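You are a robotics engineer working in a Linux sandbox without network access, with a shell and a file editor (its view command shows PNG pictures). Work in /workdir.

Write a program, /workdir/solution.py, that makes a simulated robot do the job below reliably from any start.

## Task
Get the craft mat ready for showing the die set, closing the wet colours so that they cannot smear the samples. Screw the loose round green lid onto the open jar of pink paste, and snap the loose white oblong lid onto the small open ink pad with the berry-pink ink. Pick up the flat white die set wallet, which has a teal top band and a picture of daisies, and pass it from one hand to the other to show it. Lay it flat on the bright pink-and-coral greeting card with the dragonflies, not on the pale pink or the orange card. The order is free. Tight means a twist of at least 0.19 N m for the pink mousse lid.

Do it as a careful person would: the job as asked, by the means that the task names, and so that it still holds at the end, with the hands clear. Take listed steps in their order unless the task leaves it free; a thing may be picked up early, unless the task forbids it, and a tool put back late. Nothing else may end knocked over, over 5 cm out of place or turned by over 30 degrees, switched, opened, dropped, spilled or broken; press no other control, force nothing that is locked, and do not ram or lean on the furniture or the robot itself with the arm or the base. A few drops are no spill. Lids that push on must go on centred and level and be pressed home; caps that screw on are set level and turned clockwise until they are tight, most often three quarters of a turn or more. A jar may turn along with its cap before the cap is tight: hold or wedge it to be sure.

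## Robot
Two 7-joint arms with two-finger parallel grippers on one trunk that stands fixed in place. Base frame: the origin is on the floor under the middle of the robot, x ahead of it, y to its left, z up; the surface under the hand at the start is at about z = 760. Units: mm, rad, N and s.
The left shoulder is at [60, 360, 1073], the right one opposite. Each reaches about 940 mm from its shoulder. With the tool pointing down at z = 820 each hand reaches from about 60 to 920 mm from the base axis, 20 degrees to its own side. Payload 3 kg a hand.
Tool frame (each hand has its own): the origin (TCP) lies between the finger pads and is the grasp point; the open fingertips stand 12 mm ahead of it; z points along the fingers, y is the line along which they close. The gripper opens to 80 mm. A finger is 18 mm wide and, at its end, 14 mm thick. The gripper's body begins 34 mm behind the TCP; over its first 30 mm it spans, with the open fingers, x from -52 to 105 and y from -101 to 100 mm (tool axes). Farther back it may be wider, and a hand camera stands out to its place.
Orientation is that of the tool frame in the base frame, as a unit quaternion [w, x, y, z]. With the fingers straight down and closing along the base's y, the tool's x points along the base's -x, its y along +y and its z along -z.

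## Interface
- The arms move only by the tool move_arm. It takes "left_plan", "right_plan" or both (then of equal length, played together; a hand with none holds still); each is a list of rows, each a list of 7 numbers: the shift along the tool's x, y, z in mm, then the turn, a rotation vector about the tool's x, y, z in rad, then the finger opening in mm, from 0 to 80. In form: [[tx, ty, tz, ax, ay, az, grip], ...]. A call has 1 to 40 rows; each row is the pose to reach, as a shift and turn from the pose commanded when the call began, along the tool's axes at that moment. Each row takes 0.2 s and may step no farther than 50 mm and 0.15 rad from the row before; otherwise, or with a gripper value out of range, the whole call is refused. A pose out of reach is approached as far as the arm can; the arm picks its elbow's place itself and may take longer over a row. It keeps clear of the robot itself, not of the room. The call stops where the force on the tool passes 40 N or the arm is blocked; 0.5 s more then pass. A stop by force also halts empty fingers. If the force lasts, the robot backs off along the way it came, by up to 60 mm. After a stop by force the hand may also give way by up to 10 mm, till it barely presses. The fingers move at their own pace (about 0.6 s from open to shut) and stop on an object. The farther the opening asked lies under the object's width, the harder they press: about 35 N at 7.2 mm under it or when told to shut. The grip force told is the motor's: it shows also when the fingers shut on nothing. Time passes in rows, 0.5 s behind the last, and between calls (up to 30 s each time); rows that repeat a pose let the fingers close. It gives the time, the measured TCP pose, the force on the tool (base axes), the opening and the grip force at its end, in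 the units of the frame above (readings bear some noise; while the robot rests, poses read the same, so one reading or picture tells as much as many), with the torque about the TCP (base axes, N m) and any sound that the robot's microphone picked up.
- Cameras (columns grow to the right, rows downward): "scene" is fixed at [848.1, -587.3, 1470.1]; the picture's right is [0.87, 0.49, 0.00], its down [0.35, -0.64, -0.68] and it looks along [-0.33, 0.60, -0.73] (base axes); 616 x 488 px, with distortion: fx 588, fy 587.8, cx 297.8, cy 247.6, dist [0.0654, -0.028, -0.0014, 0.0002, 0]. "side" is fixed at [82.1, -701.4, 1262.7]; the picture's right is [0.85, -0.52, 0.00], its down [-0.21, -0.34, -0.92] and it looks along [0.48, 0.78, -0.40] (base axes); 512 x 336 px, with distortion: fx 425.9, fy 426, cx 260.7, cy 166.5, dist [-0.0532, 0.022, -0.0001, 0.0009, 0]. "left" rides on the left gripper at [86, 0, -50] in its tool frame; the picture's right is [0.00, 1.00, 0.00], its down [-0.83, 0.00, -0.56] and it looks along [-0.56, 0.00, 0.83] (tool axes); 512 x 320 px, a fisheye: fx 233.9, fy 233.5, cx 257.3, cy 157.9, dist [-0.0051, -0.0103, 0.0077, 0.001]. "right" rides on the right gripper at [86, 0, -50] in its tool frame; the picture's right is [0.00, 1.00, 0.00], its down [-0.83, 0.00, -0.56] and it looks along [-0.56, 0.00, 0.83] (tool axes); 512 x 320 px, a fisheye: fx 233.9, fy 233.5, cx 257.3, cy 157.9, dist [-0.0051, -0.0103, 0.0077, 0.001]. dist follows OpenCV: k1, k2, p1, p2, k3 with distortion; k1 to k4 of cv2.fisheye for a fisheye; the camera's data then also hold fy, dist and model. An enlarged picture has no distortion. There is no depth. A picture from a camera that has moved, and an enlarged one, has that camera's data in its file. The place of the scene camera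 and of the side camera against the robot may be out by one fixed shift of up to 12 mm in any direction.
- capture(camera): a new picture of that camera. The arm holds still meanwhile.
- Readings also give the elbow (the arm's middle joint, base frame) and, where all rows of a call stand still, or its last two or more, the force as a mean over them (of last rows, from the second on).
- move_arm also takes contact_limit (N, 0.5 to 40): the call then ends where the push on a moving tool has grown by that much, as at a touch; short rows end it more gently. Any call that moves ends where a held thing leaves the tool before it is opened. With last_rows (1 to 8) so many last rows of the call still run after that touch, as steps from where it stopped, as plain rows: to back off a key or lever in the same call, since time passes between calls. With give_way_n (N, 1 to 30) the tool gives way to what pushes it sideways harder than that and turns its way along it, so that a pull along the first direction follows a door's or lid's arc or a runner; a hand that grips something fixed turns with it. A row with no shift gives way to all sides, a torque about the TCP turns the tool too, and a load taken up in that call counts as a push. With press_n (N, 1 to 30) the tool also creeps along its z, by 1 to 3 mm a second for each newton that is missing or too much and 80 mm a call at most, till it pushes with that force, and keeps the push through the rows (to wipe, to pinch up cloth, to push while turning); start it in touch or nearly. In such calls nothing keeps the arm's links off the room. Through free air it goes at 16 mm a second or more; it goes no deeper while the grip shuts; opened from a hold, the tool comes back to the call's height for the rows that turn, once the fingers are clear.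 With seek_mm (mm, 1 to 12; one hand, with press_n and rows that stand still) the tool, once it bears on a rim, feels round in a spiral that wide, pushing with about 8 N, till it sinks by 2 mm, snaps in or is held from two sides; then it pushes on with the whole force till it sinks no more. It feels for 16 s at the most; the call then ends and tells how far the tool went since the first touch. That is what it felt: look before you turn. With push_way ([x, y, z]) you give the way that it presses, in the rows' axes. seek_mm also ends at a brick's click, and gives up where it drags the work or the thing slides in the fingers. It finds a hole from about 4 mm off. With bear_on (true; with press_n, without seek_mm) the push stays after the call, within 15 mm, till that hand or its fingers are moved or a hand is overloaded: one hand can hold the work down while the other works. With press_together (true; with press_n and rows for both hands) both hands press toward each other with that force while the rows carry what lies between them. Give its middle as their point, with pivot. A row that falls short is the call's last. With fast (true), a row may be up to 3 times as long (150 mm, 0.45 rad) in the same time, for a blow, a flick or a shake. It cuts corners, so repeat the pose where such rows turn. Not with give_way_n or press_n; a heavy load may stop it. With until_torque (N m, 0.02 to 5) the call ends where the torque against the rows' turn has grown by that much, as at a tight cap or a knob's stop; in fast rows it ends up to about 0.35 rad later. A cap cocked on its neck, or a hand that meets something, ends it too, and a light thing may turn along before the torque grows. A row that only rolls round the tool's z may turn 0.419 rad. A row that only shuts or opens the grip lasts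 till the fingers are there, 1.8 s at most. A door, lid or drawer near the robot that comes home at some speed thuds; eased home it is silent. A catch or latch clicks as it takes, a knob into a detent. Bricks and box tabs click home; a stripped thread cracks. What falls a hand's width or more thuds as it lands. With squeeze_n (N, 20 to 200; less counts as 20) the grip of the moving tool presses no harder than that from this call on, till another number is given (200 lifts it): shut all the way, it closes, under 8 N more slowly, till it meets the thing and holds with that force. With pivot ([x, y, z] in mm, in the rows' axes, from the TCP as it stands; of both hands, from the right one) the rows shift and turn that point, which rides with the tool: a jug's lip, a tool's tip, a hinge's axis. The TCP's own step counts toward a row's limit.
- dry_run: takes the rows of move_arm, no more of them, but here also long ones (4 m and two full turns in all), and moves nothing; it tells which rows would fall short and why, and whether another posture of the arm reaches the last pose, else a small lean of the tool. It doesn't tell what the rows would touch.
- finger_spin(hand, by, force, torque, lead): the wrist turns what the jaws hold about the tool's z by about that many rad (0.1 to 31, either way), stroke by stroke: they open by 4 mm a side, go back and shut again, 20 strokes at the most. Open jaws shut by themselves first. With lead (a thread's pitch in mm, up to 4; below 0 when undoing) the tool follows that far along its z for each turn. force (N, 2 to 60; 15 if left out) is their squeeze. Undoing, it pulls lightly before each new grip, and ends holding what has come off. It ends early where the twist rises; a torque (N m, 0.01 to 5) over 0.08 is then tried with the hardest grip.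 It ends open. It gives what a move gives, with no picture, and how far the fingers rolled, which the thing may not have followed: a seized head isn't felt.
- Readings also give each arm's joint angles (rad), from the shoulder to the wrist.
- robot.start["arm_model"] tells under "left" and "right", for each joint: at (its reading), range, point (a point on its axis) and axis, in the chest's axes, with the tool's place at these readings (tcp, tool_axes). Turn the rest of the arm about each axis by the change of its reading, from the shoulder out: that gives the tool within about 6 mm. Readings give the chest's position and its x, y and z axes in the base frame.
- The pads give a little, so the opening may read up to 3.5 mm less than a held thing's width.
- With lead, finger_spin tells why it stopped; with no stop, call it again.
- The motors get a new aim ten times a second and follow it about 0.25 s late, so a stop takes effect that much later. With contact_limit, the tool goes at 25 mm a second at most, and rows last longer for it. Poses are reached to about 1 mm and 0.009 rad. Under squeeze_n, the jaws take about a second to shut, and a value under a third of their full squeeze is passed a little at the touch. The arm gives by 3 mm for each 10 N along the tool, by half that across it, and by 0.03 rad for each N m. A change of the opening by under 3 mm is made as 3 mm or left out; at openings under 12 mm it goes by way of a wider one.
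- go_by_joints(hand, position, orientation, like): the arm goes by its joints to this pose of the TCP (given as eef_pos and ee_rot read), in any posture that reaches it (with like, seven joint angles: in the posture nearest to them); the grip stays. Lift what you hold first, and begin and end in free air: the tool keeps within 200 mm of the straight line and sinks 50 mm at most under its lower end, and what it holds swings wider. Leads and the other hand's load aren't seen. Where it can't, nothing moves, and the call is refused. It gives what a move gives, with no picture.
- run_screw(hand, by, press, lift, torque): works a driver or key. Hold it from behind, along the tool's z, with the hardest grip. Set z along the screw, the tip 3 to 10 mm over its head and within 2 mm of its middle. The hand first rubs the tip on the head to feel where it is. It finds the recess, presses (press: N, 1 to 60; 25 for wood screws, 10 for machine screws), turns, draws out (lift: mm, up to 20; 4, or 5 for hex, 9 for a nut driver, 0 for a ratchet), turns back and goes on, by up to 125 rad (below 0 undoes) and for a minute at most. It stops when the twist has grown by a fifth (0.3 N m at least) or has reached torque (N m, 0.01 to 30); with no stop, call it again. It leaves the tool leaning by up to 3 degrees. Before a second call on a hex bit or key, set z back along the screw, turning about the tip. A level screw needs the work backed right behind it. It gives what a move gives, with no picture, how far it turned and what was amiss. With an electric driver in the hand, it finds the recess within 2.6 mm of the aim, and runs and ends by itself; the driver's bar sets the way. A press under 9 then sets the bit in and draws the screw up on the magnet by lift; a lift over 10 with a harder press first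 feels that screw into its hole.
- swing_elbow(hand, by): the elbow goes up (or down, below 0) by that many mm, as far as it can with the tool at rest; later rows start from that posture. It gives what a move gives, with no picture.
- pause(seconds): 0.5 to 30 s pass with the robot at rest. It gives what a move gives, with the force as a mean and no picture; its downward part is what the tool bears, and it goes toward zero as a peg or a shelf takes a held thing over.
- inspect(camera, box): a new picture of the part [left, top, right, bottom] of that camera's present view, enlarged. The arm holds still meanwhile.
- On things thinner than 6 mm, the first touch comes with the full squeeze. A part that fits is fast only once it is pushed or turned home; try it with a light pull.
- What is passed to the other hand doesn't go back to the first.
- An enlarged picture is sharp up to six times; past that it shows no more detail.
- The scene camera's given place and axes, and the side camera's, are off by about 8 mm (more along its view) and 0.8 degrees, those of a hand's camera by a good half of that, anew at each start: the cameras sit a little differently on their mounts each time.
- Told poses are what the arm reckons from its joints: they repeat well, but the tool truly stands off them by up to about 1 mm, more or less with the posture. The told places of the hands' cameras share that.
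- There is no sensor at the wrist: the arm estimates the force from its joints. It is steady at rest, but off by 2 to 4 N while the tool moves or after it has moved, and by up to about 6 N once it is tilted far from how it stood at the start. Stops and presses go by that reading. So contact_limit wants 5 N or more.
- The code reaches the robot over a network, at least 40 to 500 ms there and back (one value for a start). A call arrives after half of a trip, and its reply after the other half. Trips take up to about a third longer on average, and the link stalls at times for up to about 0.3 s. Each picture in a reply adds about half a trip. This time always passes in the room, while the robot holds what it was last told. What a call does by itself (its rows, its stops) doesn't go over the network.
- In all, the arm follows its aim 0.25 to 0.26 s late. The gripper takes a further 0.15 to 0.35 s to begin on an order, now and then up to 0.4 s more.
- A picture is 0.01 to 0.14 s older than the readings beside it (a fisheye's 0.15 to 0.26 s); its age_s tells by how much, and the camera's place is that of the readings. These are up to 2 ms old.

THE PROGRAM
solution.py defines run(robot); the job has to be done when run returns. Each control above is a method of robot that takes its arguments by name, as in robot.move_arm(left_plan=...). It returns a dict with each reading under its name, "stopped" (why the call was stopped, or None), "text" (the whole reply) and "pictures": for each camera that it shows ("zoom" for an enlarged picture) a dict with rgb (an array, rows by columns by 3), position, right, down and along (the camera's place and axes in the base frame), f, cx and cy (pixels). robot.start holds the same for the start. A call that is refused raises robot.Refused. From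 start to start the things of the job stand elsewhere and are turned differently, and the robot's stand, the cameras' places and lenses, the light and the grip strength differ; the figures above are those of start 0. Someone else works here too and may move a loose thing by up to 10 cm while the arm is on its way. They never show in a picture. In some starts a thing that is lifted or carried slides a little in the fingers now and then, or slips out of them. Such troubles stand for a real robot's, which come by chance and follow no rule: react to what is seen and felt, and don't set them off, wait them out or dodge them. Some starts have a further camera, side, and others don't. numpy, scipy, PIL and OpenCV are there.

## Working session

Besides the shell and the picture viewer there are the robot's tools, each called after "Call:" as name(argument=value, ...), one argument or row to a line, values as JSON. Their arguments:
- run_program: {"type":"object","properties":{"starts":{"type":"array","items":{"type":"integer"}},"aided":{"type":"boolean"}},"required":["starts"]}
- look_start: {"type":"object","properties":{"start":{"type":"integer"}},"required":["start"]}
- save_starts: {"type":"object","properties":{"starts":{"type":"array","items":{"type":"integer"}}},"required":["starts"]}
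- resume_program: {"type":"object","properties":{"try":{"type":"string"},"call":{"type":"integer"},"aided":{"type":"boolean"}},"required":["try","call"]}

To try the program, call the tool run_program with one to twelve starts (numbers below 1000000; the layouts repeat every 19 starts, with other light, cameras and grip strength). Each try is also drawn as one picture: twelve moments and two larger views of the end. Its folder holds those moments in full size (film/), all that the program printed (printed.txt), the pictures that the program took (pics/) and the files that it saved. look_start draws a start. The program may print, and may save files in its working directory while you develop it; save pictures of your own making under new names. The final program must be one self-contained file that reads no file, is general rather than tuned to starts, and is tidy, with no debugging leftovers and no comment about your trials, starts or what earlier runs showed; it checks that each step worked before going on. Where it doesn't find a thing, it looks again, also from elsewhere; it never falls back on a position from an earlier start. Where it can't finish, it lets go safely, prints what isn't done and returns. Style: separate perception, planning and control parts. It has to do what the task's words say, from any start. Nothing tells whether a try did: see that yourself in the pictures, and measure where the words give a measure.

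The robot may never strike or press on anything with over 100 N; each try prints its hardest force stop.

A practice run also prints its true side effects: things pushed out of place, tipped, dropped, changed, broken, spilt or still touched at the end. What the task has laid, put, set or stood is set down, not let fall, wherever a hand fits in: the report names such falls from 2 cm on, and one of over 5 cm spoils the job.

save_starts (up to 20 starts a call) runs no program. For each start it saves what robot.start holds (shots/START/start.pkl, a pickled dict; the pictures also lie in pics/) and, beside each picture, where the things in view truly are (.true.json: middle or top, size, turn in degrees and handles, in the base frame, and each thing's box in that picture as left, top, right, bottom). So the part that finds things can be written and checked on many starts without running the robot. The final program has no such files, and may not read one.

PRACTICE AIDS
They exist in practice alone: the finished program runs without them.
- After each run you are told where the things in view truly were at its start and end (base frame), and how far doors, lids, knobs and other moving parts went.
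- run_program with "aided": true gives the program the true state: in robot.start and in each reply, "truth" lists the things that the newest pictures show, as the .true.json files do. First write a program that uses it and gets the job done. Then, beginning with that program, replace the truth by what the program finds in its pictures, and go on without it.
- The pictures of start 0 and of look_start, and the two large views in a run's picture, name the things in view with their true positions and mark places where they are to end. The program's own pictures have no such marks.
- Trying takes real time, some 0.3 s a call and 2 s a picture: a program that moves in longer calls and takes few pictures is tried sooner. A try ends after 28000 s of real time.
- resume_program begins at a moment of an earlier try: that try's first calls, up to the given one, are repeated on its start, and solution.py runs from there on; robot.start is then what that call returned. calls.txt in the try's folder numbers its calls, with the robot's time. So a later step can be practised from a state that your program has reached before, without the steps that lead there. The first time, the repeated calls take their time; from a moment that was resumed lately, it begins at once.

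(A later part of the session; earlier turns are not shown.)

```bash
cd /workdir && cat src/a_geometry.py src/c_things.py src/d_relief.py src/e_arm.py dev/log.py
```

```text
"""Gets a craft mat ready for showing a die set.

The right hand snaps the white lid on the open ink pad and screws the green lid on the open jar. Then it
takes the die set wallet off its rack and passes it to the left hand, which lays it on the dragonfly card.
All things are found and measured in the pictures of the two hand cameras.
"""
import itertools
from contextlib import suppress
from dataclasses import dataclass

import cv2
import numpy as np
from scipy import ndimage
from scipy.optimize import least_squares
from scipy.spatial.transform import Rotation


class Trouble(Exception):
    """A step has not worked."""


# ======================================================================================
# Geometry (mm and rad; poses are in the base frame unless said otherwise)
# ======================================================================================

UP = np.array([0.0, 0.0, 1.0])
AHEAD, LEFT = np.eye(3)[:2]
TABLE_Z = 760.0
TABLE_MIDDLE, TABLE_HALF = (600, 0), (400, 520)  # the part of the table that the arms reach
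OPEN = 80.0  # the fingers' full opening
rad = np.radians


def unit(vector):
    return np.asarray(vector, float) / np.linalg.norm(vector)


def turn(vector):
    """Rotation matrix of a rotation vector."""
    return Rotation.from_rotvec(vector).as_matrix()


def turn_vector(matrix):
    return Rotation.from_matrix(matrix).as_rotvec()


def heading(angle):
    return np.array([np.cos(angle), np.sin(angle), 0.0])


def axes_from(z, y):
    """Axes with this z, and with y as near to the given one as can be."""
    z = unit(z)
    y = unit(y - np.dot(y, z) * z)
    return np.column_stack([np.cross(y, z), y, z])


def tilting(normal):
    """The least rotation that takes the upright to a normal."""
    return turn(np.cross(UP, normal) / np.sinc(np.arccos(np.clip(normal[2], -1, 1)) / np.pi))


def leaning(azimuth, lean):
    """Tool axes pointing down, with the camera towards azimuth and the fingers leant that way."""
    out = heading(azimuth)
    return axes_from(out * np.sin(lean) - UP * np.cos(lean), np.cross(out, UP))


@dataclass
class Pose:
    p: np.ndarray
    R: np.ndarray

    @staticmethod
    def level(x, y, z, yaw):
        return Pose(np.array([x, y, z], float), turn(yaw * UP))

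    def __matmul__(self, other):
        return Pose(self.apply(other.p), self.R @ other.R)

    def apply(self, points):
        return np.asarray(points, float) @ self.R.T + self.p

    def inverse(self):
        return Pose(-self.R.T @ self.p, self.R.T)

    def shifted(self, shift):
        return Pose(self.p + shift, self.R)

    def raised(self, height):
        return self.shifted(height * UP)

    def not_below(self, z):
        return self.raised(max(z - self.p[2], 0))

    def swung(self, point, rotation):
        """Turned about a point by a rotation vector."""
        return Pose(point + turn(rotation) @ (self.p - point), turn(rotation) @ self.R)

    def changed(self, change):
        """Shifted by change[:3] and turned by change[3:], both in its own axes."""
        return self @ Pose(change[:3], turn(change[3:]))

    def near(self, other, distance, angle=np.inf):
        return np.linalg.norm(self.p - other.p) < distance and np.linalg.norm(turn_vector(self.R.T @ other.R)) < angle

    @property
    def yaw(self):
        return np.arctan2(self.R[1, 0], self.R[0, 0])

    @property
    def tilt(self):
        return np.arccos(np.clip(self.R[2, 2], -1, 1))


# The hand camera in the tool frame; its axes are the picture's right, down and along.
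CAMERA = Pose(np.array([86.0, 0.0, -50.0]), axes_from([-np.sin(rad(34)), 0.0, np.cos(rad(34))], -AHEAD))


# ======================================================================================
# Perception: the things of the job. A thing's pose is that of the middle of its top face.
# ======================================================================================

@dataclass(eq=False)
class Thing:
    name: str
    size: tuple  # length, width, height
    rough: Pattern  # for finding it
    fine: Pattern  # for measuring it
    period: float  # the turn after which it looks the same (0 if it is round)
    floors: tuple = (3,)  # the heights over the table at which it is looked for first

    @property
    def step(self):
        """The size of the cells in which it is searched for."""
        return max(self.rough.radius / 25, 1.2)


SWATCHES = [Patch(oblong(3.25 + 8.35 * i, 8.35 * j, 7.17, 7.17), 0.62 + 0.14 * (j - i))
            for i in (-1, 0, 1) for j in (-1, 0, 1)]
PAD_LID = Thing("white lid", (68.5, 39, 12), Pattern(colour_filter(16, 6, (0.0, 0.8)), SWATCHES, 7),
                Pattern(redness, SWATCHES), 2 * np.pi)
FELT = [Patch(oblong(0, 0, 54.5, 27.9, 3))]
INK_PAD = Thing("open ink pad", (67, 39, 13), Pattern(colour_filter(15, 7, (0.25, 0.5)), FELT, 4),
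                Pattern(redness, FELT), np.pi)
JAR_LID = Thing("green lid", (67, 67, 13.5),
                Pattern(colour_filter(-170, 14, (0.04, 0.11), (0.33, 0.45)),
                        [Patch(disc(33), depth=11), Patch(oblong(0, 0, 33.5, 42.4)[::-1], 0.0)]),
                Pattern(darkness, [Patch(oblong(0, 0, 33.5, 42.4)), Patch(oblong(0, 0, 32.4, 41.3)[::-1])]), np.pi)
JAR = Thing("open jar", (66, 66, 36),
            Pattern(colour_filter(0, 18, (0.025, 0.07), (0.17, 0.25)), [Patch(disc(31), depth=12)], 12),
            Pattern(pink_or_glare, [Patch(disc(30.55))]), 0.0)
WALLET_PRINT = [Patch(oblong(84.4, 0, 36.2, 150)), Patch(oblong(-0.8, 25.8, 107.8, 73.4), 0.7)]
WALLET = Thing("wallet", (205, 150, 4), Pattern(colour_filter(166, 14, (0.06, 0.3)), WALLET_PRINT, 12),
               Pattern(colour_filter(166, 40, (0.0, 0.5)), WALLET_PRINT), 2 * np.pi, tuple(range(5, 140, 20)))
CARD_PRINT = Pattern(colour_filter(14, 17, (0.3, 0.55)), [Patch(oblong(0, 0, 173, 124))], 12)
CARD = Thing("dragonfly card", (181, 133, 5), CARD_PRINT, CARD_PRINT, np.pi)
THINGS = (PAD_LID, INK_PAD, JAR_LID, JAR, WALLET, CARD)


def find_thing(views, thing, middle, half, tops, tilt=1e-4):
    """The rough pose of a thing within the area, with its top near one of these heights, or None."""
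    frames = [Pose.level(*middle[:2], top, 0) for top in tops]
    pose, score = search(views, thing.rough, frames, half, thing.step, np.arange(0, max(thing.period, 0.1), np.pi / 18))
    log('  find', thing.name, round(score, 2), pose.p)  #DEV
    if score < 0.55:
        return None
    near = sorted(views, key=lambda view: np.linalg.norm(view.camera.p - pose.p))[:5]
    spread = [3 * thing.step, 3 * thing.step, 4 * thing.step, tilt, tilt, 0.1]
    return refine(near, thing.rough, pose, spread, thing.step * np.array([3, 2, 1.5]))[0]


def find_anywhere(views, thing, middle=TABLE_MIDDLE, half=TABLE_HALF):
    """The rough pose of a thing that lies at its usual height or on top of something else, or None."""
    tops = TABLE_Z + thing.size[2] + np.array(thing.floors)
    return (find_thing(views, thing, middle, half, tops)
            or find_thing(views, thing, middle, half, tops[0] + np.arange(10, 65, 10), 0.2))


def measure_thing(views, thing, rough, tilt=1e-4):
    """The exact pose of a thing from close views, or None if they do not show it there."""
    spread = [3 * thing.step, 3 * thing.step, 4 * thing.step, tilt, tilt, 0.1]
    rough = refine(views, thing.rough, rough, spread, thing.step * np.array([2.5, 1.5]))[0]
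    pose, share = refine(views, thing.fine, rough, spread, thing.step * np.array([1.5, 0.8, 0.5]))
    log('  measure', thing.name, round(share, 2), pose, truth=thing)  #DEV
    return pose if share > 0.5 else None


# ======================================================================================
# Perception: what stands in the hands' way
# ======================================================================================

class Relief:
    """The heights of what stands on the table. A point counts as solid where most views
    agree on its colour, and that is not the colour of the table behind it."""

    STEP = 4.0

    def __init__(self, views):
        self.views = views
        self.grid = plane_points(Pose.level(*TABLE_MIDDLE, TABLE_Z + 3, 0), TABLE_HALF, self.STEP)
        images = [cv2.GaussianBlur(np.log(view.rgb + 20), None, 1.0) for view in views]
        gains = np.ma.median(self.departures(images, self.grid).reshape(len(views), -1, 3), axis=1).filled(0)
        images = [image - gain for image, gain in zip(images, gains)]
        unlike_table = np.linalg.norm(self.departures(images, self.grid).filled(0), axis=-1)
        self.heights = np.full(self.grid.shape[:2], TABLE_Z)
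        for height in range(20, 130, 6):
            points = self.grid + height * UP
            departures = self.departures(images, points)
            votes = np.linalg.norm(departures.filled(1), axis=-1) < 0.15
            for vote, view, unlike in zip(votes, views, unlike_table):
                behind = points + (points - view.camera.p) * height / (view.camera.p[2] - points[0, 0, 2])
                vote &= self.lookup(unlike, behind) > 0.2
            share = votes.sum(axis=0) / np.maximum(departures[..., 0].count(axis=0), 4)
            self.heights[ndimage.uniform_filter(share, 3) > 0.5] = points[0, 0, 2]

    def departures(self, images, points):
        """By how much each view's colour at the points differs from the median of those that look down on them."""
        samples = []
        for view, image in zip(self.views, images):
            colours, valid = view.sample(image, points)
            sight = view.camera.p - points
            valid &= sight[..., 2] > 0.6 * np.linalg.norm(sight, axis=-1)
            samples.append(np.ma.array(colours, mask=np.dstack([~valid] * 3)))
        samples = np.ma.stack(samples)
        return samples - np.ma.median(samples, axis=0)

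    def lookup(self, cells, points):
        columns, rows = np.moveaxis((points - self.grid[0, 0])[..., :2] / self.STEP, -1, 0)
        return ndimage.map_coordinates(cells, [rows, columns], order=0)

    def add(self, thing, pose):
        """Enters a thing whose pose is known."""
        inside = np.all(np.abs(pose.inverse().apply(self.grid)[..., :2]) < np.divide(thing.size[:2], 2), axis=-1)
        self.heights[inside] = np.maximum(self.heights[inside], pose.p[2])

    def overlap(self, points):
        """By how much, in all, the points lie inside what stands there or close beside it."""
        return np.sum(np.maximum(self.lookup(ndimage.maximum_filter(self.heights, 7), points) - points[:, 2], 0))


def room_under(views, wallet, points):
    """The share of these points under the wallet through which some view sees the plain grey table."""
    free = np.zeros(points.shape[:2], bool)
    local = wallet.inverse().apply(points)
    for view in views:
        colours, valid = view.sample(view.rgb, points)
        camera = wallet.inverse().apply(view.camera.p)
        crossing = local + (camera - local) * local[..., 2:] / (local[..., 2:] - camera[2])
        valid &= np.any(np.abs(crossing[..., :2]) > np.divide(WALLET.size[:2], 2) + 6, axis=-1)
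        free |= valid & (np.hypot(*chroma(colours)) < 0.15)
    return free.mean()


# ======================================================================================
# Planning: what the arm can reach
# ======================================================================================

class ArmModel:
    """An arm's kinematics, from the robot's own description of it."""

    EASY = np.array([0.0, 0.0, 0.0, 1.8, 0.0, 1.3, -0.8])  # a posture far from all joint limits

    def __init__(self, start, side):
        model = start["arm_model"][side]
        chest = Pose(np.array(start["chest position"], float), np.transpose(start["chest axes"]))
        self.at = np.array(model["at"])
        self.low, self.high = np.transpose(model["range"]) + [[0.06], [-0.06]]
        self.points = chest.apply(model["point"])
        self.axes = np.array([unit(chest.R @ axis) for axis in model["axis"]])
        _, y, z = np.array(model["tool_axes"])
        self.tool = chest @ Pose(np.array(model["tcp"], float), axes_from(z, y))

    def forward(self, joints):
        """The tool's pose, and each joint's point and axis."""
        link, points, axes = Pose(np.zeros(3), np.eye(3)), [], []
        for point, axis, rotation in zip(self.points, self.axes, turn(self.axes * (joints - self.at)[:, None])):
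            points.append(link.apply(point))
            axes.append(link.R @ axis)
            link = link @ Pose(point - rotation @ point, rotation)
        return link @ self.tool, np.array(points), np.array(axes)

    def solve(self, pose, joints):
        """The joint angles for the pose that lie near the given ones, or None."""
        for _ in range(60):
            tool, points, axes = self.forward(joints)
            error = np.concatenate([(pose.p - tool.p) / 300, turn_vector(pose.R @ tool.R.T)])
            if np.abs(error).max() < 1e-3:
                return joints
            jacobian = np.vstack([np.cross(axes, tool.p - points).T / 300, axes.T])
            for _ in range(3):
                step = jacobian.T @ np.linalg.solve(jacobian @ jacobian.T + 1e-3 * np.eye(6), error)
                jacobian[:, ((joints <= self.low) & (step < 0)) | ((joints >= self.high) & (step > 0))] = 0
            joints = np.clip(joints + step * min(1, 0.4 / (np.abs(step).max() + 1e-9)), self.low, self.high)
        return None

    def posture(self, pose):
        """The easiest joint angles for the pose, or None."""
        found = [self.solve(pose, np.array([0.1, 0, 0, 2, 0, 1.1, roll])) for roll in (-2.8, -0.8, 1.2)]
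        return min((joints for joints in found if joints is not None), default=None,
                   key=lambda joints: np.linalg.norm((joints - self.EASY) / (self.high - self.low)))

    def follows(self, path, joints=None):
        """Whether the arm can go along the poses, from these joint angles or from its easiest."""
        if joints is None:
            joints = self.posture(path[0])
        for pose in path:
            if joints is not None:
                joints = self.solve(pose, joints)
        return joints is not None


def line(start, goal, step=40.0, long_way=False):
    """Poses from start to goal, at most step and 0.12 rad apart."""
    rotation = turn_vector(goal.R @ start.R.T)
    if long_way and np.linalg.norm(rotation) > np.pi / 2:
        rotation = rotation - 2 * np.pi * unit(rotation)
    count = int(max(np.linalg.norm(goal.p - start.p) / step, np.linalg.norm(rotation) / 0.12)) + 1
    return [Pose(start.p + (goal.p - start.p) * share, turn(rotation * share) @ start.R)
            for share in np.arange(1, count + 1) / count]


# ---- development logging ----
import pickle, time
np.set_printoptions(precision=2, suppress=True, linewidth=250)
_LOG = dict(file=None, truth={}, time=0, n=0, pics=[])
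_NAMES = {'white lid': 'pink dye pad lid', 'open ink pad': 'pink dye ink pad', 'green lid': 'pink mousse lid', 'open jar': 'pink mousse jar', 'wallet': 'die set wallet', 'dragonfly card': 'dragonfly greeting card'}
Pose.__repr__ = lambda s: f"<{s.p.round(1)} yaw {np.degrees(s.yaw):.1f} tilt {np.degrees(s.tilt):.1f}>"
def log(*a, truth=None):
    if _LOG['file'] is None: return
    t = _LOG['truth'].get(_NAMES[truth.name]) if truth else None
    print(f"{_LOG['n']:3d} {_LOG['time']:6.1f}", *a, *(['| true', t['centre'], t['yaw'], t['tilt'], t.get('foot_top_z')] if t else []), file=_LOG['file'], flush=True)
def log_call(hand, goal, options):
    r = hand.reply; m = goal.inverse() @ hand.tcp
    extra = [x for x in r['text'].split('\n') if not x.startswith(('left_', 'right_', 'time', 'chest')) and x.strip() and 'joints allow' not in x]
    o = options if isinstance(options, str) else ','.join(f'{k}={v}' for k, v in options.items() if k != 'push_way')
    log('    .', hand.side[0], hand.tcp, 'miss', round(np.linalg.norm(m.p), 1), round(np.linalg.norm(turn_vector(m.R)), 3), 'w', hand.width, hand.read('finger_force'), 'F', hand.read('force'), 'q', hand.read('joint angles').round(1), o, 'STOP' if r['stopped'] else '', ' / '.join(extra)[:260])
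def log_start(robot):
    _LOG['file'] = open('log.txt', 'w'); _LOG['t0'] = time.time()
    def wrap(name):
        f = getattr(robot, name)
        def g(**k):
            _LOG['n'] += 1
            try: r = f(**k)
            except robot.Refused as e:
                log('REFUSED', name, str(e)[:150]); raise
            _LOG['time'] = r.get('time', _LOG['time'])
            if name in ('capture', 'inspect'):
                _LOG['pics'].append((_LOG['n'], name, k, r['pictures'], r.get('truth')))
                for t in r.get('truth') or []: _LOG['truth'][t['name']] = t
            return r
        setattr(robot, name, g)
    for n in ('move_arm', 'capture', 'inspect', 'go_by_joints', 'pause'): wrap(n)
def log_end(robot):
    log('END', round(time.time() - _LOG['t0']))
    pickle.dump(_LOG['pics'], open('pics.pkl', 'wb'))
ONLY = ''
def only(steps):
    return {k: v for k, v in steps.items() if not ONLY or any(w in k for w in ONLY.split(','))}
```

```bash
cd /workdir && cat src/b_perception.py; cat dev/sum.sh; cat dev/e10.py
```

```text
# ======================================================================================
# Perception: pictures
# ======================================================================================

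class View:
    """A picture of a hand camera, plain (fisheye) or enlarged (pinhole), with the fingers' opening."""

    def __init__(self, picture, opening, mount=np.zeros(6), cast=np.ones(3)):
        self.picture = picture
        self.opening = opening
        self.told = Pose(np.array(picture["position"], float), axes_from(picture["along"], np.array(picture["down"])))
        self.camera = self.told.changed(mount)
        self.rgb = picture["rgb"].astype(np.float32) / np.float32(cast)
        self.focal = np.array([picture["f"], picture.get("fy", picture["f"])])
        self.centre = np.array([picture["cx"], picture["cy"]])
        self.fisheye = picture.get("dist") if picture.get("model") == "fisheye" else None

    def project(self, points):
        local = self.camera.inverse().apply(points)
        if self.fisheye is None:
            return local[..., :2] / np.maximum(local[..., 2:], 1e-3) * self.focal + self.centre
        radius = np.hypot(local[..., :1], local[..., 1:2]) + 1e-9
        angle = np.arctan2(radius, local[..., 2:])
        angle = angle * np.polyval([*self.fisheye[::-1], 1.0], angle ** 2)
        return local[..., :2] / radius * angle * self.focal + self.centre

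    def unobstructed(self, points):
        """Which points lie in the lens's field and not behind the hand's own fingers or body."""
        local = self.camera.inverse().apply(points)
        free = local[..., 2] > np.cos(rad(60)) * np.linalg.norm(local, axis=-1)
        ray = local @ CAMERA.R.T
        for face in (10.0, -10.0):
            share = (face - CAMERA.p[0]) / np.minimum(ray[..., 0], -1e-6)
            aside = np.abs(share * ray[..., 1]) - self.opening / 2
            ahead = CAMERA.p[2] + share * ray[..., 2]
            free &= (share > 1) | ~((ahead < -26) | ((ahead < 14) & (aside > -3) & (aside < 32)))
        return free

    def sample(self, image, points):
        """The image's values at a 2D array of points in the room, and where they are valid."""
        pixels = self.project(points).astype(np.float32)
        inside = np.all((pixels >= 1) & (pixels <= np.array(image.shape[1::-1]) - 2), axis=-1)
        return cv2.remap(image, pixels, None, cv2.INTER_LINEAR), inside & self.unobstructed(points)


def plane_points(frame, half, step):
    """A grid in the frame's xy plane: columns go along its x, rows along its y."""
    x, y = (np.arange(-h, h + step / 2, step) for h in np.broadcast_to(half, 2))
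    return frame.apply(np.stack([*np.meshgrid(x, y), np.zeros((len(y), len(x)))], axis=-1))


def colour_cast(pictures):
    """The camera's colour of grey, taken from the bright parts of its pictures (mostly the table)."""
    pixels = np.concatenate([picture["rgb"][:200, 100:-100].reshape(-1, 3) for picture in pictures]).astype(float)
    bright = pixels[(pixels.min(axis=1) > np.median(pixels.min(axis=1))) & (pixels.max(axis=1) < 245)]
    return np.median(bright / bright[:, 1:2], axis=0)


def chroma(rgb):
    """Red and blue against green, free of the brightness."""
    level = rgb.mean(axis=-1) + 15
    return (rgb[..., 0] - rgb[..., 1]) / level, (rgb[..., 2] - rgb[..., 1]) / level


def colour_filter(hue, width, rise, fall=(8.0, 9.0)):
    """A filter that gives 1 within width of a hue (degrees), where the strength lies between the two ramps."""
    def passes(rgb):
        red, blue = chroma(cv2.GaussianBlur(rgb, None, 0.6))
        strength = np.hypot(red, blue)
        off = np.abs((np.degrees(np.arctan2(blue, red)) - hue + 180) % 360 - 180)
        return np.float32(np.clip(2 - off / width, 0, 1) * np.interp(strength, [*rise, *fall], [0, 1, 1, 0]))
    return passes


def pink_or_glare(rgb):
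    """Passes what is faintly pink, unless it is too dark to tell, and what glare has whitened."""
    level = cv2.GaussianBlur(rgb.mean(axis=-1), None, 0.6)
    bright = np.percentile(level, 95)
    pink = colour_filter(0, 60, (0.0, 0.07))(rgb) * np.interp(level, [40, 70], [0, 1])
    return np.float32(np.maximum(pink, np.interp(level, [bright, bright + 25], [0, 1])))


def redness(rgb):
    return chroma(rgb)[0]


def darkness(rgb):
    return -rgb[..., 1]


# ======================================================================================
# Perception: finding and measuring flat patterns
# ======================================================================================

@dataclass
class Patch:
    """A polygon on a thing's top face. It runs counter-clockwise round what the colour filter shows
    brighter, clockwise round a hole; depth is the height of a side in the same colour."""
    corners: np.ndarray
    value: float = 1.0
    depth: float = 0.0
    closed: bool = True


def oblong(x, y, length, width, radius=0.0):
    corners = []
    for quarter, (sx, sy) in enumerate([(1, 1), (-1, 1), (-1, -1), (1, -1)]):
        middle = np.array([x + sx * (length / 2 - radius), y + sy * (width / 2 - radius)])
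        steps = np.linspace(0, 1, 4) if radius else [0]
        corners += [middle + radius * heading((quarter + s) * np.pi / 2)[:2] for s in steps]
    return np.array(corners)


def disc(radius):
    return radius * np.array([heading(a)[:2] for a in np.linspace(0, 2 * np.pi, 120, endpoint=False)])


@dataclass
class Pattern:
    """What a top face looks like through a colour filter, with a blank margin round it."""
    colour: callable
    patches: list
    margin: float = 5.0

    @property
    def radius(self):
        return max(np.linalg.norm(patch.corners, axis=1).max() for patch in self.patches)

    def template(self, yaw, step):
        """The pattern drawn at this yaw, and the mask of the patches with their margin."""
        half = int((self.radius + self.margin) / step) + 2
        drawn, covered = np.zeros((2, 6 * half + 3, 6 * half + 3), np.float32)
        for patch in self.patches:
            corners = np.int32(np.round((patch.corners @ turn(yaw * UP)[:2, :2].T / step + half) * 3 + 1))
            cv2.fillPoly(drawn, [corners], patch.value)
            cv2.fillPoly(covered, [corners], 1.0)
        drawn, covered = (cv2.resize(a, (2 * half + 1,) * 2, interpolation=cv2.INTER_AREA) for a in (drawn, covered))
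        return drawn, np.float32(ndimage.distance_transform_edt(covered < 0.5) <= self.margin / step)

    def edges(self):
        """Points along the outlines, the normals towards their darker side, and their depths."""
        outlines = [np.vstack([p.corners, p.corners[:1]]) if p.closed else p.corners for p in self.patches]
        spacing = sum(np.linalg.norm(np.diff(outline, axis=0), axis=1).sum() for outline in outlines) / 240
        rows = []
        for patch, outline in zip(self.patches, outlines):
            for a, b in zip(outline, outline[1:]):
                count = int(round(np.linalg.norm(b - a) / spacing))
                normal = np.cross([*unit(b - a), 0], UP)
                rows += [[*(a + (b - a) * (k + 1) / (count + 1)), 0, *normal, patch.depth] for k in range(count)]
        rows = np.array(rows)
        return rows[:, :3], rows[:, 3:6], rows[:, 6]


def search(views, pattern, frames, half, step, yaws):
    """Slides and turns the pattern over the frames' planes. Returns its best pose and score (1 is a full match)."""
    images = [pattern.colour(view.rgb) for view in views]
    templates = [pattern.template(yaw, step) for yaw in yaws]
    best, best_score = None, -np.inf
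    for frame in frames:
        grid = plane_points(frame, np.add(half, pattern.radius + pattern.margin), step)
        total, weights = np.zeros((2, *grid.shape[:2]), np.float32)
        for view, image in zip(views, images):
            values, valid = view.sample(image, grid)
            sight = view.camera.p - grid
            weight = valid * ((sight @ frame.R[:, 2]) ** 2 / np.sum(sight ** 2, axis=-1)) ** 3
            total += weight * values
            weights += weight
        seen = total / np.maximum(weights, 1e-9)
        for yaw, (drawn, mask) in zip(yaws, templates):
            overlap = cv2.filter2D(seen, -1, drawn, borderType=cv2.BORDER_CONSTANT)
            present = cv2.filter2D(seen ** 2, -1, mask, borderType=cv2.BORDER_CONSTANT)
            score = (2 * overlap - present) / np.sum(drawn ** 2)
            if score.max() > best_score:
                best_score = float(score.max())
                best = Pose(grid[np.unravel_index(score.argmax(), score.shape)], frame.R @ turn(yaw * UP))
    return best, best_score


def find_edges(view, image, pattern_edges, pose, reach):
    """Looks for each edge point within reach of where the pose puts it.

    Returns the points that were found, their normals, their pixels and the picture's way across the edge.
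    """
    points, normals, depths = pattern_edges
    side_seen = np.sum((pose.inverse().apply(view.camera.p) - points) * normals, axis=1) > 0
    rim = points - np.outer(depths * side_seen, UP)
    offsets = np.arange(-24, 25) * reach / 16
    profiles, valid = view.sample(image, pose.apply(rim[:, None] + offsets[:, None] * normals[:, None]))
    slope = -ndimage.gaussian_filter1d(profiles, 2.5, order=1, mode="nearest")
    peak = 8 + slope[:, 8:-8].argmax(axis=1)
    before, top, after = (slope[np.arange(len(rim)), peak + k] for k in (-1, 0, 1))
    use = valid.all(axis=1) & (top > 1e-4) & (top >= before) & (top >= after)
    if use.sum() < 12:
        return None
    use &= top > 0.2 * np.median(top[use])
    shift = offsets[peak] + (after - before) / np.maximum(2 * top - before - after, 1e-9) * reach / 32
    edge = (rim + shift[:, None] * normals)[use]
    pixels = view.project(pose.apply(edge))
    along = view.project(pose.apply(edge + 0.1 * np.cross(UP, normals[use]))) - pixels
    return rim[use], normals[use], pixels, along[:, ::-1] * [1, -1] / np.linalg.norm(along, axis=1, keepdims=True)


def refine(views, pattern, start, spread, reaches):
    """Fits the pattern's edges to the views; spread tells how far each of the pose's six numbers may be off.

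    Returns the pose, and the share of the edges that lie in place in the view that shows most of them.
    """
    edges = pattern.edges()
    images = [pattern.colour(view.rgb) for view in views]
    spread = np.array([*spread, 0.5])  # the seventh number lets all patches swell, as blur makes them
    scaled = np.zeros(7)
    for reach in reaches:
        pose = start.changed((scaled * spread)[:6])
        found = [(view, find_edges(view, image, edges, pose, reach)) for view, image in zip(views, images)]
        found = [(view, *hits) for view, hits in found if hits]
        if not found:
            return start, 0.0

        def misses(x):
            moved, swell = start.changed((x * spread)[:6]), x[6] * spread[6]
            return [np.sum((view.project(moved.apply(rim + swell * normals)) - pixels) * across, axis=1)
                    for view, rim, normals, pixels, across in found]

        for _ in range(4):
            off = np.concatenate(misses(scaled))
            noise = max(1.5 * np.median(np.abs(off)), 0.3)
            weight = 0.4 / noise / (1 + (off / (2.5 * noise)) ** 2)
            scaled = least_squares(lambda x: np.append(np.concatenate(misses(x)) * weight, x), scaled, method="lm").x
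    in_place = max(np.sum(np.abs(off) < 2.0) for off in misses(scaled))
    return start.changed((scaled * spread)[:6]), in_place / len(edges[0])


# ======================================================================================
# Perception: how a hand camera truly sits on its mount
# ======================================================================================

FINGER_CORNER = 49.0  # the outer corners of the open finger pads, either side of FINGER_FACE
FINGER_FACE = Pose(np.array([9.0, 0.65, 9.9]), axes_from([1, 0, 0], UP))
FINGER_PADS = Pattern(darkness, [Patch(np.array([[0, -13], [0, 0], [-8, 0]]) + [FINGER_CORNER, 0], closed=False),
                                 Patch(np.array([[8, 0], [0, 0], [0, -13]]) - [FINGER_CORNER, 0], closed=False)])


def finger_face(views):
    """Where the open finger pads appear, in the camera's frame, or None. Only they are dark in every view."""
    view = View({**views[0].picture, "rgb": np.max([other.picture["rgb"] for other in views], axis=0)}, np.inf)
    told = view.told @ CAMERA.inverse() @ FINGER_FACE
    starts = [told.changed(np.array([x, y, 0, 0, 0, 0])) for x in (-5, 5) for y in (-8, 0, 8)]
    fits = [refine([view], FINGER_PADS, start, [5, 5, 8, 1e-4, 1e-4, 0.02], (10, 5, 2, 1.2)) for start in starts]
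    face, share = max(fits, key=lambda fit: fit[1])
    return view.told.inverse() @ face if share > 0.85 else None


def match_features(views):
    """For pairs of views, the rays (each in its camera's frame) along which both see the same feature."""
    grid = plane_points(Pose.level(*TABLE_MIDDLE, TABLE_Z, 0), TABLE_HALF, 1.0)
    sift = cv2.SIFT_create(2500, contrastThreshold=0.012)
    found = []
    for view in views:
        grey, valid = view.sample(view.rgb[..., 1].copy(), grid)
        valid &= np.linalg.norm(grid - view.camera.p, axis=-1) < 600
        grey = np.clip(grey * 200 / np.percentile(grey[valid], 90), 0, 255).astype(np.uint8)
        keys = sift.detect(grey, ndimage.binary_erosion(valid, iterations=8).astype(np.uint8))
        upright = {key.pt: cv2.KeyPoint(*key.pt, key.size, 0, key.response, key.octave) for key in keys}
        keys, marks = sift.compute(grey, list(upright.values()))
        rays = view.told.inverse().apply(np.reshape([[*key.pt, 0.0] for key in keys], (-1, 3)) + grid[0, 0])
        found.append((rays / np.linalg.norm(rays, axis=1, keepdims=True), marks))
    pairs = []
    for (i, (a, marks_a)), (j, (b, marks_b)) in itertools.combinations(enumerate(found), 2):
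        matches = cv2.BFMatcher().knnMatch(marks_a, marks_b, k=2) if min(len(a), len(b)) > 8 else []
        good = [best for best, second in matches if best.distance < 0.7 * second.distance]
        if len(good) >= 8:
            pairs.append((i, j, a[[m.queryIdx for m in good]], b[[m.trainIdx for m in good]]))
    return pairs


def calibrate_mount(views):
    """The change of the camera's told pose that makes the views' rays meet and puts the fingers in place."""
    pairs = match_features(views)
    face = finger_face(views)
    corners = [[-FINGER_CORNER, 0, 0], [FINGER_CORNER, 0, 0]]
    true_corners = (CAMERA.inverse() @ FINGER_FACE).apply(corners)

    def finger_misses(change):
        if face is None:
            return np.zeros(4)
        seen, meant = face.apply(corners), (true_corners - change[:3]) @ turn(change[3:6])
        return (meant[:, :2] - seen[:, :2] * meant[:, 2:] / seen[:, 2:]).ravel()

    def ray_misses(change):
        """By how many mrad each pair of rays misses the plane through both cameras."""
        cameras = [view.told.changed(change[:6] + own) for view, own in zip(views, change[6:].reshape(-1, 6))]
        angles = [np.zeros(1)]
        for i, j, a, b in pairs:
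            base = unit(cameras[j].p - cameras[i].p)
            a, b = a @ cameras[i].R.T, b @ cameras[j].R.T
            angles.append(np.cross(a, b) @ base / np.sqrt(2 - (a @ base) ** 2 - (b @ base) ** 2))
        return 1000 * np.concatenate(angles)

    # Six numbers for the mount, and six small ones for the arm's own error at each view.
    spread = np.concatenate([np.repeat([6.0, 0.008], 3), np.tile(np.repeat([0.4, 0.0007], 3), len(views))])
    scaled = np.zeros(len(spread))
    for noise in (30, 15, 8, 4, 2, 2):
        weight = 1.5 / noise / (1 + (ray_misses(scaled * spread) / noise) ** 2)
        scaled = least_squares(lambda x: np.concatenate([ray_misses(x * spread) * weight,
                                                         finger_misses(x * spread) / 0.1, x]), scaled, method="lm").x
    return (scaled * spread)[:6]
#!/bin/bash
# short summary of logged runs
for d in "$@"; do echo "== $d"; grep -hE "TROUBLE|REFUSED|MOVED|SEAT|LAID|END|thud|left the tool" $d/log.txt | cut -c1-190; grep -h " LID" $d/log.txt | tail -1 | cut -c1-120; grep -c snap $d/log.txt; done

def run(robot):
    import pickle
    st = pickle.load(open('/workdir/shots/8/start.pkl','rb'))
    class R:
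        def __getattr__(s, n): return getattr(robot, n)
    r = R(); r.start = {**st, **robot.start, 'arm_model': st['arm_model']}
    hand = Hand(r, 'left')
    def snap(tag):
        rep = robot.inspect(camera='scene', box=[250, 300, 550, 488])
        t = {x['name']: x for x in rep['truth']}
        a = t.get('die set wallet')
        print(tag, hand.tcp, a and (a['centre'], a['yaw'], a['tilt'], a['foot_top_z']))
    # carry it back first, slowly, so that there is room
    hand.follow(line(hand.aim, hand.aim.shifted(-34 * LEFT), 3)); snap('back')
    hand.play([hand.aim.shifted(45 * LEFT + 3 * UP)]); snap('quick')
    hand.play([hand.aim.shifted(-45 * LEFT)]); snap('again')
```

```bash
cd /workdir && ls runs | tail -8; grep -n "TROUBLE\|REFUSED" runs/021_start110/log.txt; tail -75 runs/021_start110/log.txt | cut -c1-330
```

```text
019_start113
019_start114
019_start115
019_start116
019_start117
020_start103
021_start110
021_start116
196:195  347.5 REFUSED go_by_joints it found no way there; nothing moved
200:198  355.5 TROUBLE show_wallet the right arm cannot reach its goal
203:204  363.1 REFUSED go_by_joints it found no way there; nothing moved
207:207  371.2 TROUBLE show_wallet the right arm cannot reach its goal
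210:213  378.8 REFUSED go_by_joints it found no way there; nothing moved
214:216  386.9 TROUBLE show_wallet the right arm cannot reach its goal
155  274.7   find green lid 0.94 [ 890.83 -104.98  806.76]
156  274.7   measure green lid 0.99 <[ 890.9 -105.1  806.5] yaw 29.9 tilt 0.3> | true [890.0, -104.0, 800.0] -60.0 0 [793.0, 806.0]
156  274.7 LID [1.94 1.75 3.72] sunk 2.4 twist 0.0
157  277.1     . r <[ 889.7 -105.7  856.4] yaw 42.1 tilt 150.2> miss 0.5 0.004 w 46.0 0.0 F [ 1.9 -2.1 -0.1] q [-0.   1.3  0.6  0.9 -0.4  0.6 -3.6]   
158  278.4     . r <[ 891.1 -104.6  824. ] yaw 42.1 tilt 150.2> miss 0.6 0.004 w 46.0 0.0 F [ 0.8 -0.9 -0.3] q [ 0.   1.3  0.6  0.8 -0.4  0.6 -3.6]   
159  281.1     . r <[ 894.4 -104.8  820.8] yaw 42.1 tilt 149.3> miss 4.8 0.012 w 46.0 0.0 F [-8.  -1.4 30.4] q [ 0.   1.4  0.6  0.8 -0.4  0.6 -3.6] press_n=30  
160  283.6     . r <[ 894.6 -105.3  820.6] yaw -12.6 tilt 148.6> miss 6.6 0.027 w 45.8 0.1 F [ 0.4 -4.7 29.9] q [ 0.3  1.3 -0.   0.8 -0.4  0.6 -2.3] press_n=30  
162  290.6     . r <[ 889.3 -107.2  826.2] yaw -13.0 tilt 150.0> miss 28.3 0.001 w 46.0 0.0 F [ 0.6 -1.8 -0.9] q [ 0.3  1.3 -0.   0.8 -0.4  0.6 -2.3]   
163  291.9     . r <[ 889.7 -107.   854.1] yaw -13.0 tilt 150.1> miss 0.4 0.003 w 46.0 0.0 F [-0.1 -2.  -1.1] q [ 0.3  1.2 -0.   0.9 -0.4  0.7 -2.3]   
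164  293.4     . r <[ 889.5 -106.7  854.8] yaw -13.0 tilt 150.0> miss 0.4 0.001 w 79.8 0.1 F [ 0.1 -1.9 -0.6] q [ 0.3  1.2 -0.   0.9 -0.4  0.7 -2.3]   
165  294.5     . r <[ 890.1 -106.8  889.9] yaw -13.0 tilt 150.0> miss 0.6 0.001 w 79.8 0.1 F [ 0.3 -0.9  0.2] q [ 0.3  1.1  0.   0.9 -0.4  0.7 -2.3]   
166  297.0     . r <[ 891.1 -104.8  890.3] yaw 42.0 tilt 149.9> miss 0.4 0.003 w 79.8 0.1 F [ 0.3 -1.4  0.3] q [-0.   1.2  0.6  0.9 -0.4  0.6 -3.5]   
167  298.2     . r <[ 891.3 -105.4  856.8] yaw 42.0 tilt 149.9> miss 0.6 0.003 w 79.8 0.2 F [-0.2 -1.6  1.4] q [-0.   1.3  0.6  0.9 -0.4  0.6 -3.6]   
168  298.2   find green lid 0.92 [ 890.61 -105.38  806.46]
169  298.2   measure green lid 0.99 <[ 890.4 -106.   806. ] yaw 155.5 tilt 0.3> | true [890.0, -105.0, 800.0] -114.0 0 [793.0, 806.0]
169  298.2 LID [1.45 0.84 3.29] sunk 2.8 twist 0.19
169  298.2   room [np.float64(0.0), np.float64(1.0)]
170  300.6     . r <[ 891.3 -104.8 1009.8] yaw 42.0 tilt 150.0> miss 0.5 0.002 w 79.8 0.1 F [ 1.2 -1.7 -0.6] q [-0.   1.   0.6  0.9 -0.3  0.8 -3.5]   
171  304.9     . r <[ 443.6  110.9 1009.9] yaw 179.8 tilt 99.4> miss 0.3 0.004 w 79.8 0.1 F [ 2.7 -1.  -0.1] q [ 0.4  0.2  0.3  2.3  2.   1.  -1. ] joints  
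172  306.9     . r <[393.5 111.  871.1] yaw 179.8 tilt 99.2> miss 0.3 0.007 w 79.8 0.1 F [ 3.3 -1.1 -0.1] q [ 0.4  0.5  0.3  2.3  2.2  1.1 -1.4]   
173  308.7     . l <[ 418.4  284.3 1032.9] yaw 129.9 tilt 179.9> miss 0.2 0.002 w 80.0 0.1 F [-1.2  1.4  2.3] q [ 0.2 -0.5  0.1  2.7  0.   1.  -0.7] joints  
175  311.0     . l <[ 477.   227.7 1046. ] yaw 170.0 tilt 155.0> miss 0.5 0.004 w 80.0 0.0 F [-0.4  0.1 -1.1] q [ 0.1 -0.   0.2  2.1  0.1  1.5  0.1] joints  
176  311.0   find wallet 0.88 [464.13 230.48 850.92]
176  311.0   measure wallet 0.96 <[464.  230.6 853. ] yaw 0.2 tilt 0.0> | true [463.0, 230.0, 848.0] -90.0 0 [847.0, 848.0]
177  315.0     . r <[393.4 170.7 872.9] yaw -179.8 tilt 99.4> miss 0.5 0.001 w 79.8 0.1 F [ 2.5 -1.8  0.1] q [ 0.5  0.6  0.3  2.2  2.2  1.  -1.4] contact_limit=8  
178  319.1     . r <[393.6 170.6 873. ] yaw -179.8 tilt 99.4> miss 0.4 0.001 w 2.3 39.6 F [ 2.6 -1.8 -0.1] q [ 0.5  0.5  0.3  2.2  2.2  1.  -1.4]   
179  321.1     . l <[ 399.8  419.8 1060.5] yaw -179.9 tilt 179.8> miss 0.6 0.003 w 80.0 0.0 F [0.1 0.1 0.7] q [-0.3 -0.6  0.1  2.7  0.1  1.1 -0.2] joints  
180  322.6     . r <[393.  171.  903.2] yaw -179.8 tilt 99.4> miss 0.7 0.001 w 2.3 39.1 F [ 1.1 -1.1 -2. ] q [ 0.5  0.5  0.4  2.2  2.2  1.  -1.3]   
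181  324.1     . r <[393.9 169.  951.5] yaw -179.5 tilt 90.1> miss 0.6 0.005 w 2.3 38.9 F [ 1.9 -0.7 -0.9] q [ 0.4  0.4  0.4  2.3  2.3  1.1 -1.3]   
182  325.8     . l <[ 419.   284.3 1135.5] yaw 130.1 tilt 179.7> miss 0.6 0.005 w 80.0 0.1 F [-1.   1.9 -0.6] q [ 0.2 -0.6  0.   2.5  0.   1.3 -0.7] joints  
184  328.1     . l <[ 476.5  228.5 1147.4] yaw 169.9 tilt 155.1> miss 0.6 0.003 w 80.0 0.0 F [-1.   0.9  1. ] q [ 0.1 -0.1  0.2  1.9  0.1  1.7  0.1] joints  
185  328.1   find wallet 0.83 [464.22 230.85 953.03]
185  328.1   measure wallet 0.94 <[463.7 233.  955. ] yaw -0.4 tilt 0.3> | true [463.0, 232.0, 951.0] -90.0 0 [950.0, 952.0]
186  331.2     . l <[ 464.5  422.  1053.1] yaw 179.8 tilt 90.2> miss 0.4 0.004 w 80.0 0.1 F [-3.7 -1.   4.2] q [-0.3  0.2 -0.4  2.3  1.1  2.  -1. ] joints  
187  333.0     . l <[463.9 352.1 952.5] yaw 179.7 tilt 89.8> miss 0.7 0.003 w 80.0 0.1 F [-0.7 -0.8  3.7] q [-0.2  0.3 -0.3  2.4  1.2  1.9 -1.2]   
188  335.9     . l <[464.4 301.9 952.8] yaw 179.7 tilt 90.0> miss 0.4 0.001 w 80.0 0.1 F [-0.9 -0.1  2.6] q [-0.2  0.3 -0.2  2.4  1.2  1.8 -1.2] contact_limit=8  
189  337.8     . l <[464.4 302.  952.7] yaw 179.7 tilt 90.1> miss 0.4 0.003 w 2.3 39.2 F [-0.7 -0.2  3.1] q [-0.2  0.3 -0.2  2.4  1.2  1.8 -1.2]   
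190  340.2     . r <[393.7 169.  951.1] yaw -179.6 tilt 89.8> miss 0.3 0.004 w 80.0 0.0 F [ 2.6 -1.4 -0.1] q [ 0.4  0.4  0.4  2.3  2.3  1.1 -1.3]   
191  342.1     . r <[393.1  69.7 951.1] yaw -179.7 tilt 89.8> miss 0.7 0.003 w 80.0 0.0 F [ 0.7 -1.3 -0.4] q [ 0.3  0.3  0.3  2.5  2.1  1.3 -1.3]   
192  343.5     . r <[ 393.5   68.7 1010.4] yaw -179.7 tilt 90.2> miss 0.8 0.004 w 80.0 0.0 F [ 0.6 -2.1 -0.3] q [ 0.3  0.1  0.3  2.5  2.1  1.2 -1.1]   
193  347.5     . r <[ 418.6  187.8 1134.4] yaw -129.9 tilt 179.8> miss 0.4 0.003 w 80.0 0.2 F [ 1.  -0.8 -1.1] q [ 0.6  0.3  0.4  1.5 -0.1  1.3  0.2] joints  
195  347.5 REFUSED go_by_joints it found no way there; nothing moved
196  353.7     . r <[ 452.6  247.7 1147.5] yaw -43.4 tilt 155.8> miss 3.1 0.057 w 80.0 0.1 F [ 0.2 -0.6 -0.5] q [ 0.6  1.   1.4  0.8 -1.5  2.  -1.1]   right hand out of reach, approached as far as the arm can: row 14 (row 14: the arm would meet the other arm; short by 3.0 mm and 0.052 rad)
197  354.6     . r <[ 452.4  247.7 1147.6] yaw -43.5 tilt 155.8> miss 3.2 0.058 w 80.0 0.1 F [ 0.2 -0.9 -0.5] q [ 0.6  1.   1.4  0.8 -1.5  2.  -1.1]   right hand out of reach, approached as far as the arm can: row 1 (row 1: the arm would meet the other arm; short by 3.0 mm and 0.052 rad)
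198  355.5     . r <[ 452.4  247.7 1147.6] yaw -43.5 tilt 155.8> miss 3.2 0.058 w 80.0 0.1 F [ 0.2 -0.7 -0.5] q [ 0.6  1.   1.4  0.8 -1.5  2.  -1.1]   right hand out of reach, approached as far as the arm can: row 1 (row 1: the arm would meet the other arm; short by 3.0 mm and 0.052 rad)
198  355.5 TROUBLE show_wallet the right arm cannot reach its goal
200  358.4     . r <[ 452.4  247.7 1147.6] yaw -43.5 tilt 155.8> miss 0.0 0.0 w 80.0 0.1 F [ 0.3 -0.9 -0.5] q [ 0.6  1.   1.4  0.8 -1.5  2.  -1.1]   
202  363.1     . r <[ 418.5  187.7 1135.1] yaw -129.9 tilt 179.7> miss 0.4 0.006 w 80.0 0.1 F [ 2.1 -0.6 -1.4] q [ 0.6  0.3  0.5  1.5 -0.1  1.3  0.2] joints  
204  363.1 REFUSED go_by_joints it found no way there; nothing moved
205  369.3     . r <[ 452.5  248.6 1147.1] yaw -43.4 tilt 155.8> miss 2.4 0.058 w 80.0 0.2 F [ 0.  -1.6 -1.5] q [ 0.7  1.1  1.4  0.7 -1.5  2.  -1.1]   right hand out of reach, approached as far as the arm can: row 14 (row 14: the arm would meet the other arm; short by 3.0 mm and 0.052 rad)
206  370.2     . r <[ 452.7  248.4 1147.3] yaw -43.6 tilt 155.9> miss 2.4 0.061 w 80.0 0.1 F [ 0.2 -1.9 -1.5] q [ 0.7  1.1  1.4  0.7 -1.5  2.  -1.1]   right hand out of reach, approached as far as the arm can: row 1 (row 1: the arm would meet the other arm; short by 2.0 mm and 0.052 rad)
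207  371.2     . r <[ 452.7  248.4 1147.2] yaw -43.6 tilt 155.9> miss 2.4 0.061 w 80.0 0.0 F [ 0.3 -1.8 -1.3] q [ 0.7  1.1  1.4  0.7 -1.5  2.  -1.1]   right hand out of reach, approached as far as the arm can: row 1 (row 1: the arm would meet the other arm; short by 2.0 mm and 0.07 rad)
207  371.2 TROUBLE show_wallet the right arm cannot reach its goal
209  374.1     . r <[ 452.7  248.4 1147.2] yaw -43.6 tilt 155.9> miss 0.0 0.0 w 80.0 0.1 F [ 0.2 -1.9 -1.4] q [ 0.7  1.1  1.4  0.7 -1.5  2.  -1.1]   
211  378.8     . r <[ 418.5  187.7 1134.6] yaw -129.9 tilt 180.0> miss 0.5 0.001 w 80.0 0.0 F [ 0.8 -1.  -0.3] q [ 0.6  0.3  0.4  1.5 -0.1  1.3  0.2] joints  
213  378.8 REFUSED go_by_joints it found no way there; nothing moved
214  384.9     . r <[ 453.4  247.7 1146.8] yaw -43.4 tilt 155.6> miss 2.9 0.056 w 80.0 0.1 F [-0.6 -1.9 -0.4] q [ 0.6  1.1  1.5  0.7 -1.6  2.1 -1.1]   right hand out of reach, approached as far as the arm can: row 14 (row 14: the arm would meet the other arm; short by 3.0 mm and 0.052 rad)
215  385.9     . r <[ 453.1  247.8 1146.7] yaw -43.5 tilt 155.5> miss 2.9 0.058 w 80.0 0.1 F [-0.9 -2.  -0.4] q [ 0.6  1.1  1.5  0.7 -1.6  2.1 -1.1]   right hand out of reach, approached as far as the arm can: row 1 (row 1: the arm would meet the other arm; short by 3.0 mm and 0.052 rad)
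216  386.9     . r <[ 453.1  247.7 1146.7] yaw -43.5 tilt 155.5> miss 3.0 0.058 w 80.0 0.2 F [-0.8 -2.1 -0.4] q [ 0.6  1.1  1.5  0.7 -1.6  2.1 -1.1]   right hand out of reach, approached as far as the arm can: row 1 (row 1: the arm would meet the other arm; short by 3.0 mm and 0.052 rad)
216  386.9 TROUBLE show_wallet the right arm cannot reach its goal
218  389.8     . r <[ 453.1  247.8 1146.7] yaw -43.5 tilt 155.5> miss 0.1 0.0 w 80.0 0.1 F [-0.8 -2.1 -0.3] q [ 0.6  1.1  1.5  0.7 -1.6  2.1 -1.1]   
220  395.5     . r <[ 399.7 -420.1 1059.7] yaw 180.0 tilt 180.0> miss 0.4 0.0 w 80.0 0.0 F [ 0.5 -0.8 -0.9] q [-0.3 -0.6  0.1  2.7  0.1  1.1 -0.2] joints  
221  400.3     . l <[742.1 242.8 877.7] yaw -174.4 tilt 127.1> miss 0.3 0.003 w 2.3 39.1 F [-1.3 -0.2  4.7] q [ 0.1  0.7 -0.2  1.6  1.2  1.2 -0.7]   
222  402.5     . l <[742.1 243.  860.6] yaw -174.5 tilt 126.8> miss 0.8 0.003 w 2.3 39.4 F [-1.4  0.1  5.1] q [ 0.1  0.8 -0.2  1.6  1.2  1.2 -0.7] contact_limit=6  
223  405.2     . l <[742.5 242.7 859.6] yaw -174.5 tilt 127.0> miss 0.5 0.001 w 79.8 0.4 F [-1.1 -0.1  3.5] q [ 0.1  0.8 -0.2  1.6  1.2  1.2 -0.7]   
224  409.7     . l <[738.2 287.  813.3] yaw -174.6 tilt 150.1> miss 0.3 0.001 w 79.6 0.1 F [-1.1 -0.9  4. ] q [ 0.3  0.8 -0.3  1.6  1.   0.9 -0.6]   
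225  411.4     . l <[737.6 317.  933.1] yaw -174.4 tilt 150.0> miss 0.3 0.002 w 79.8 0.0 F [-2.6  0.2  4. ] q [ 0.3  0.6 -0.4  1.7  0.9  1.1 -0.4]   
226  412.9     . l <[ 737.8  316.1 1010. ] yaw -174.4 tilt 150.0> miss 0.8 0.002 w 79.8 0.1 F [-0.5  0.6  2.7] q [ 0.3  0.5 -0.4  1.6  0.8  1.2 -0.4]   
227  415.6     . l <[ 701.4  252.2 1009.7] yaw 129.9 tilt 179.9> miss 0.7 0.002 w 79.8 0.0 F [-0.1 -0.4  2.4] q [ 0.1  0.4  0.   1.7 -0.   1.  -0.7] joints  
229  417.9     . l <[ 743.5  185.9 1009.7] yaw 80.2 tilt 155.0> miss 0.7 0.004 w 79.8 0.0 F [0.3 2.4 1.7] q [ 0.4  0.6 -0.   1.4 -0.4  1.3 -1.2] joints  
230  417.9   find wallet 0.8 [751.67 188.76 768.86]
230  417.9   measure wallet 0.97 <[748.5 193.4 774.3] yaw 5.7 tilt 2.4> | true [746.0, 193.0, 773.0] -85.0 3 [769.0, 777.0]
230  417.9 LAID <[748.5 193.4 774.3] yaw 5.7 tilt 2.4> <[746.3 198.7 768.9] yaw 5.5 tilt 0.0>
231  421.8     . l <[ 400.2  420.5 1059.7] yaw -179.9 tilt 179.7> miss 0.6 0.006 w 79.8 0.0 F [-0.4  0.1  1.5] q [-0.3 -0.6  0.1  2.7  0.1  1.1 -0.2] joints  
231  421.8 END 353
```

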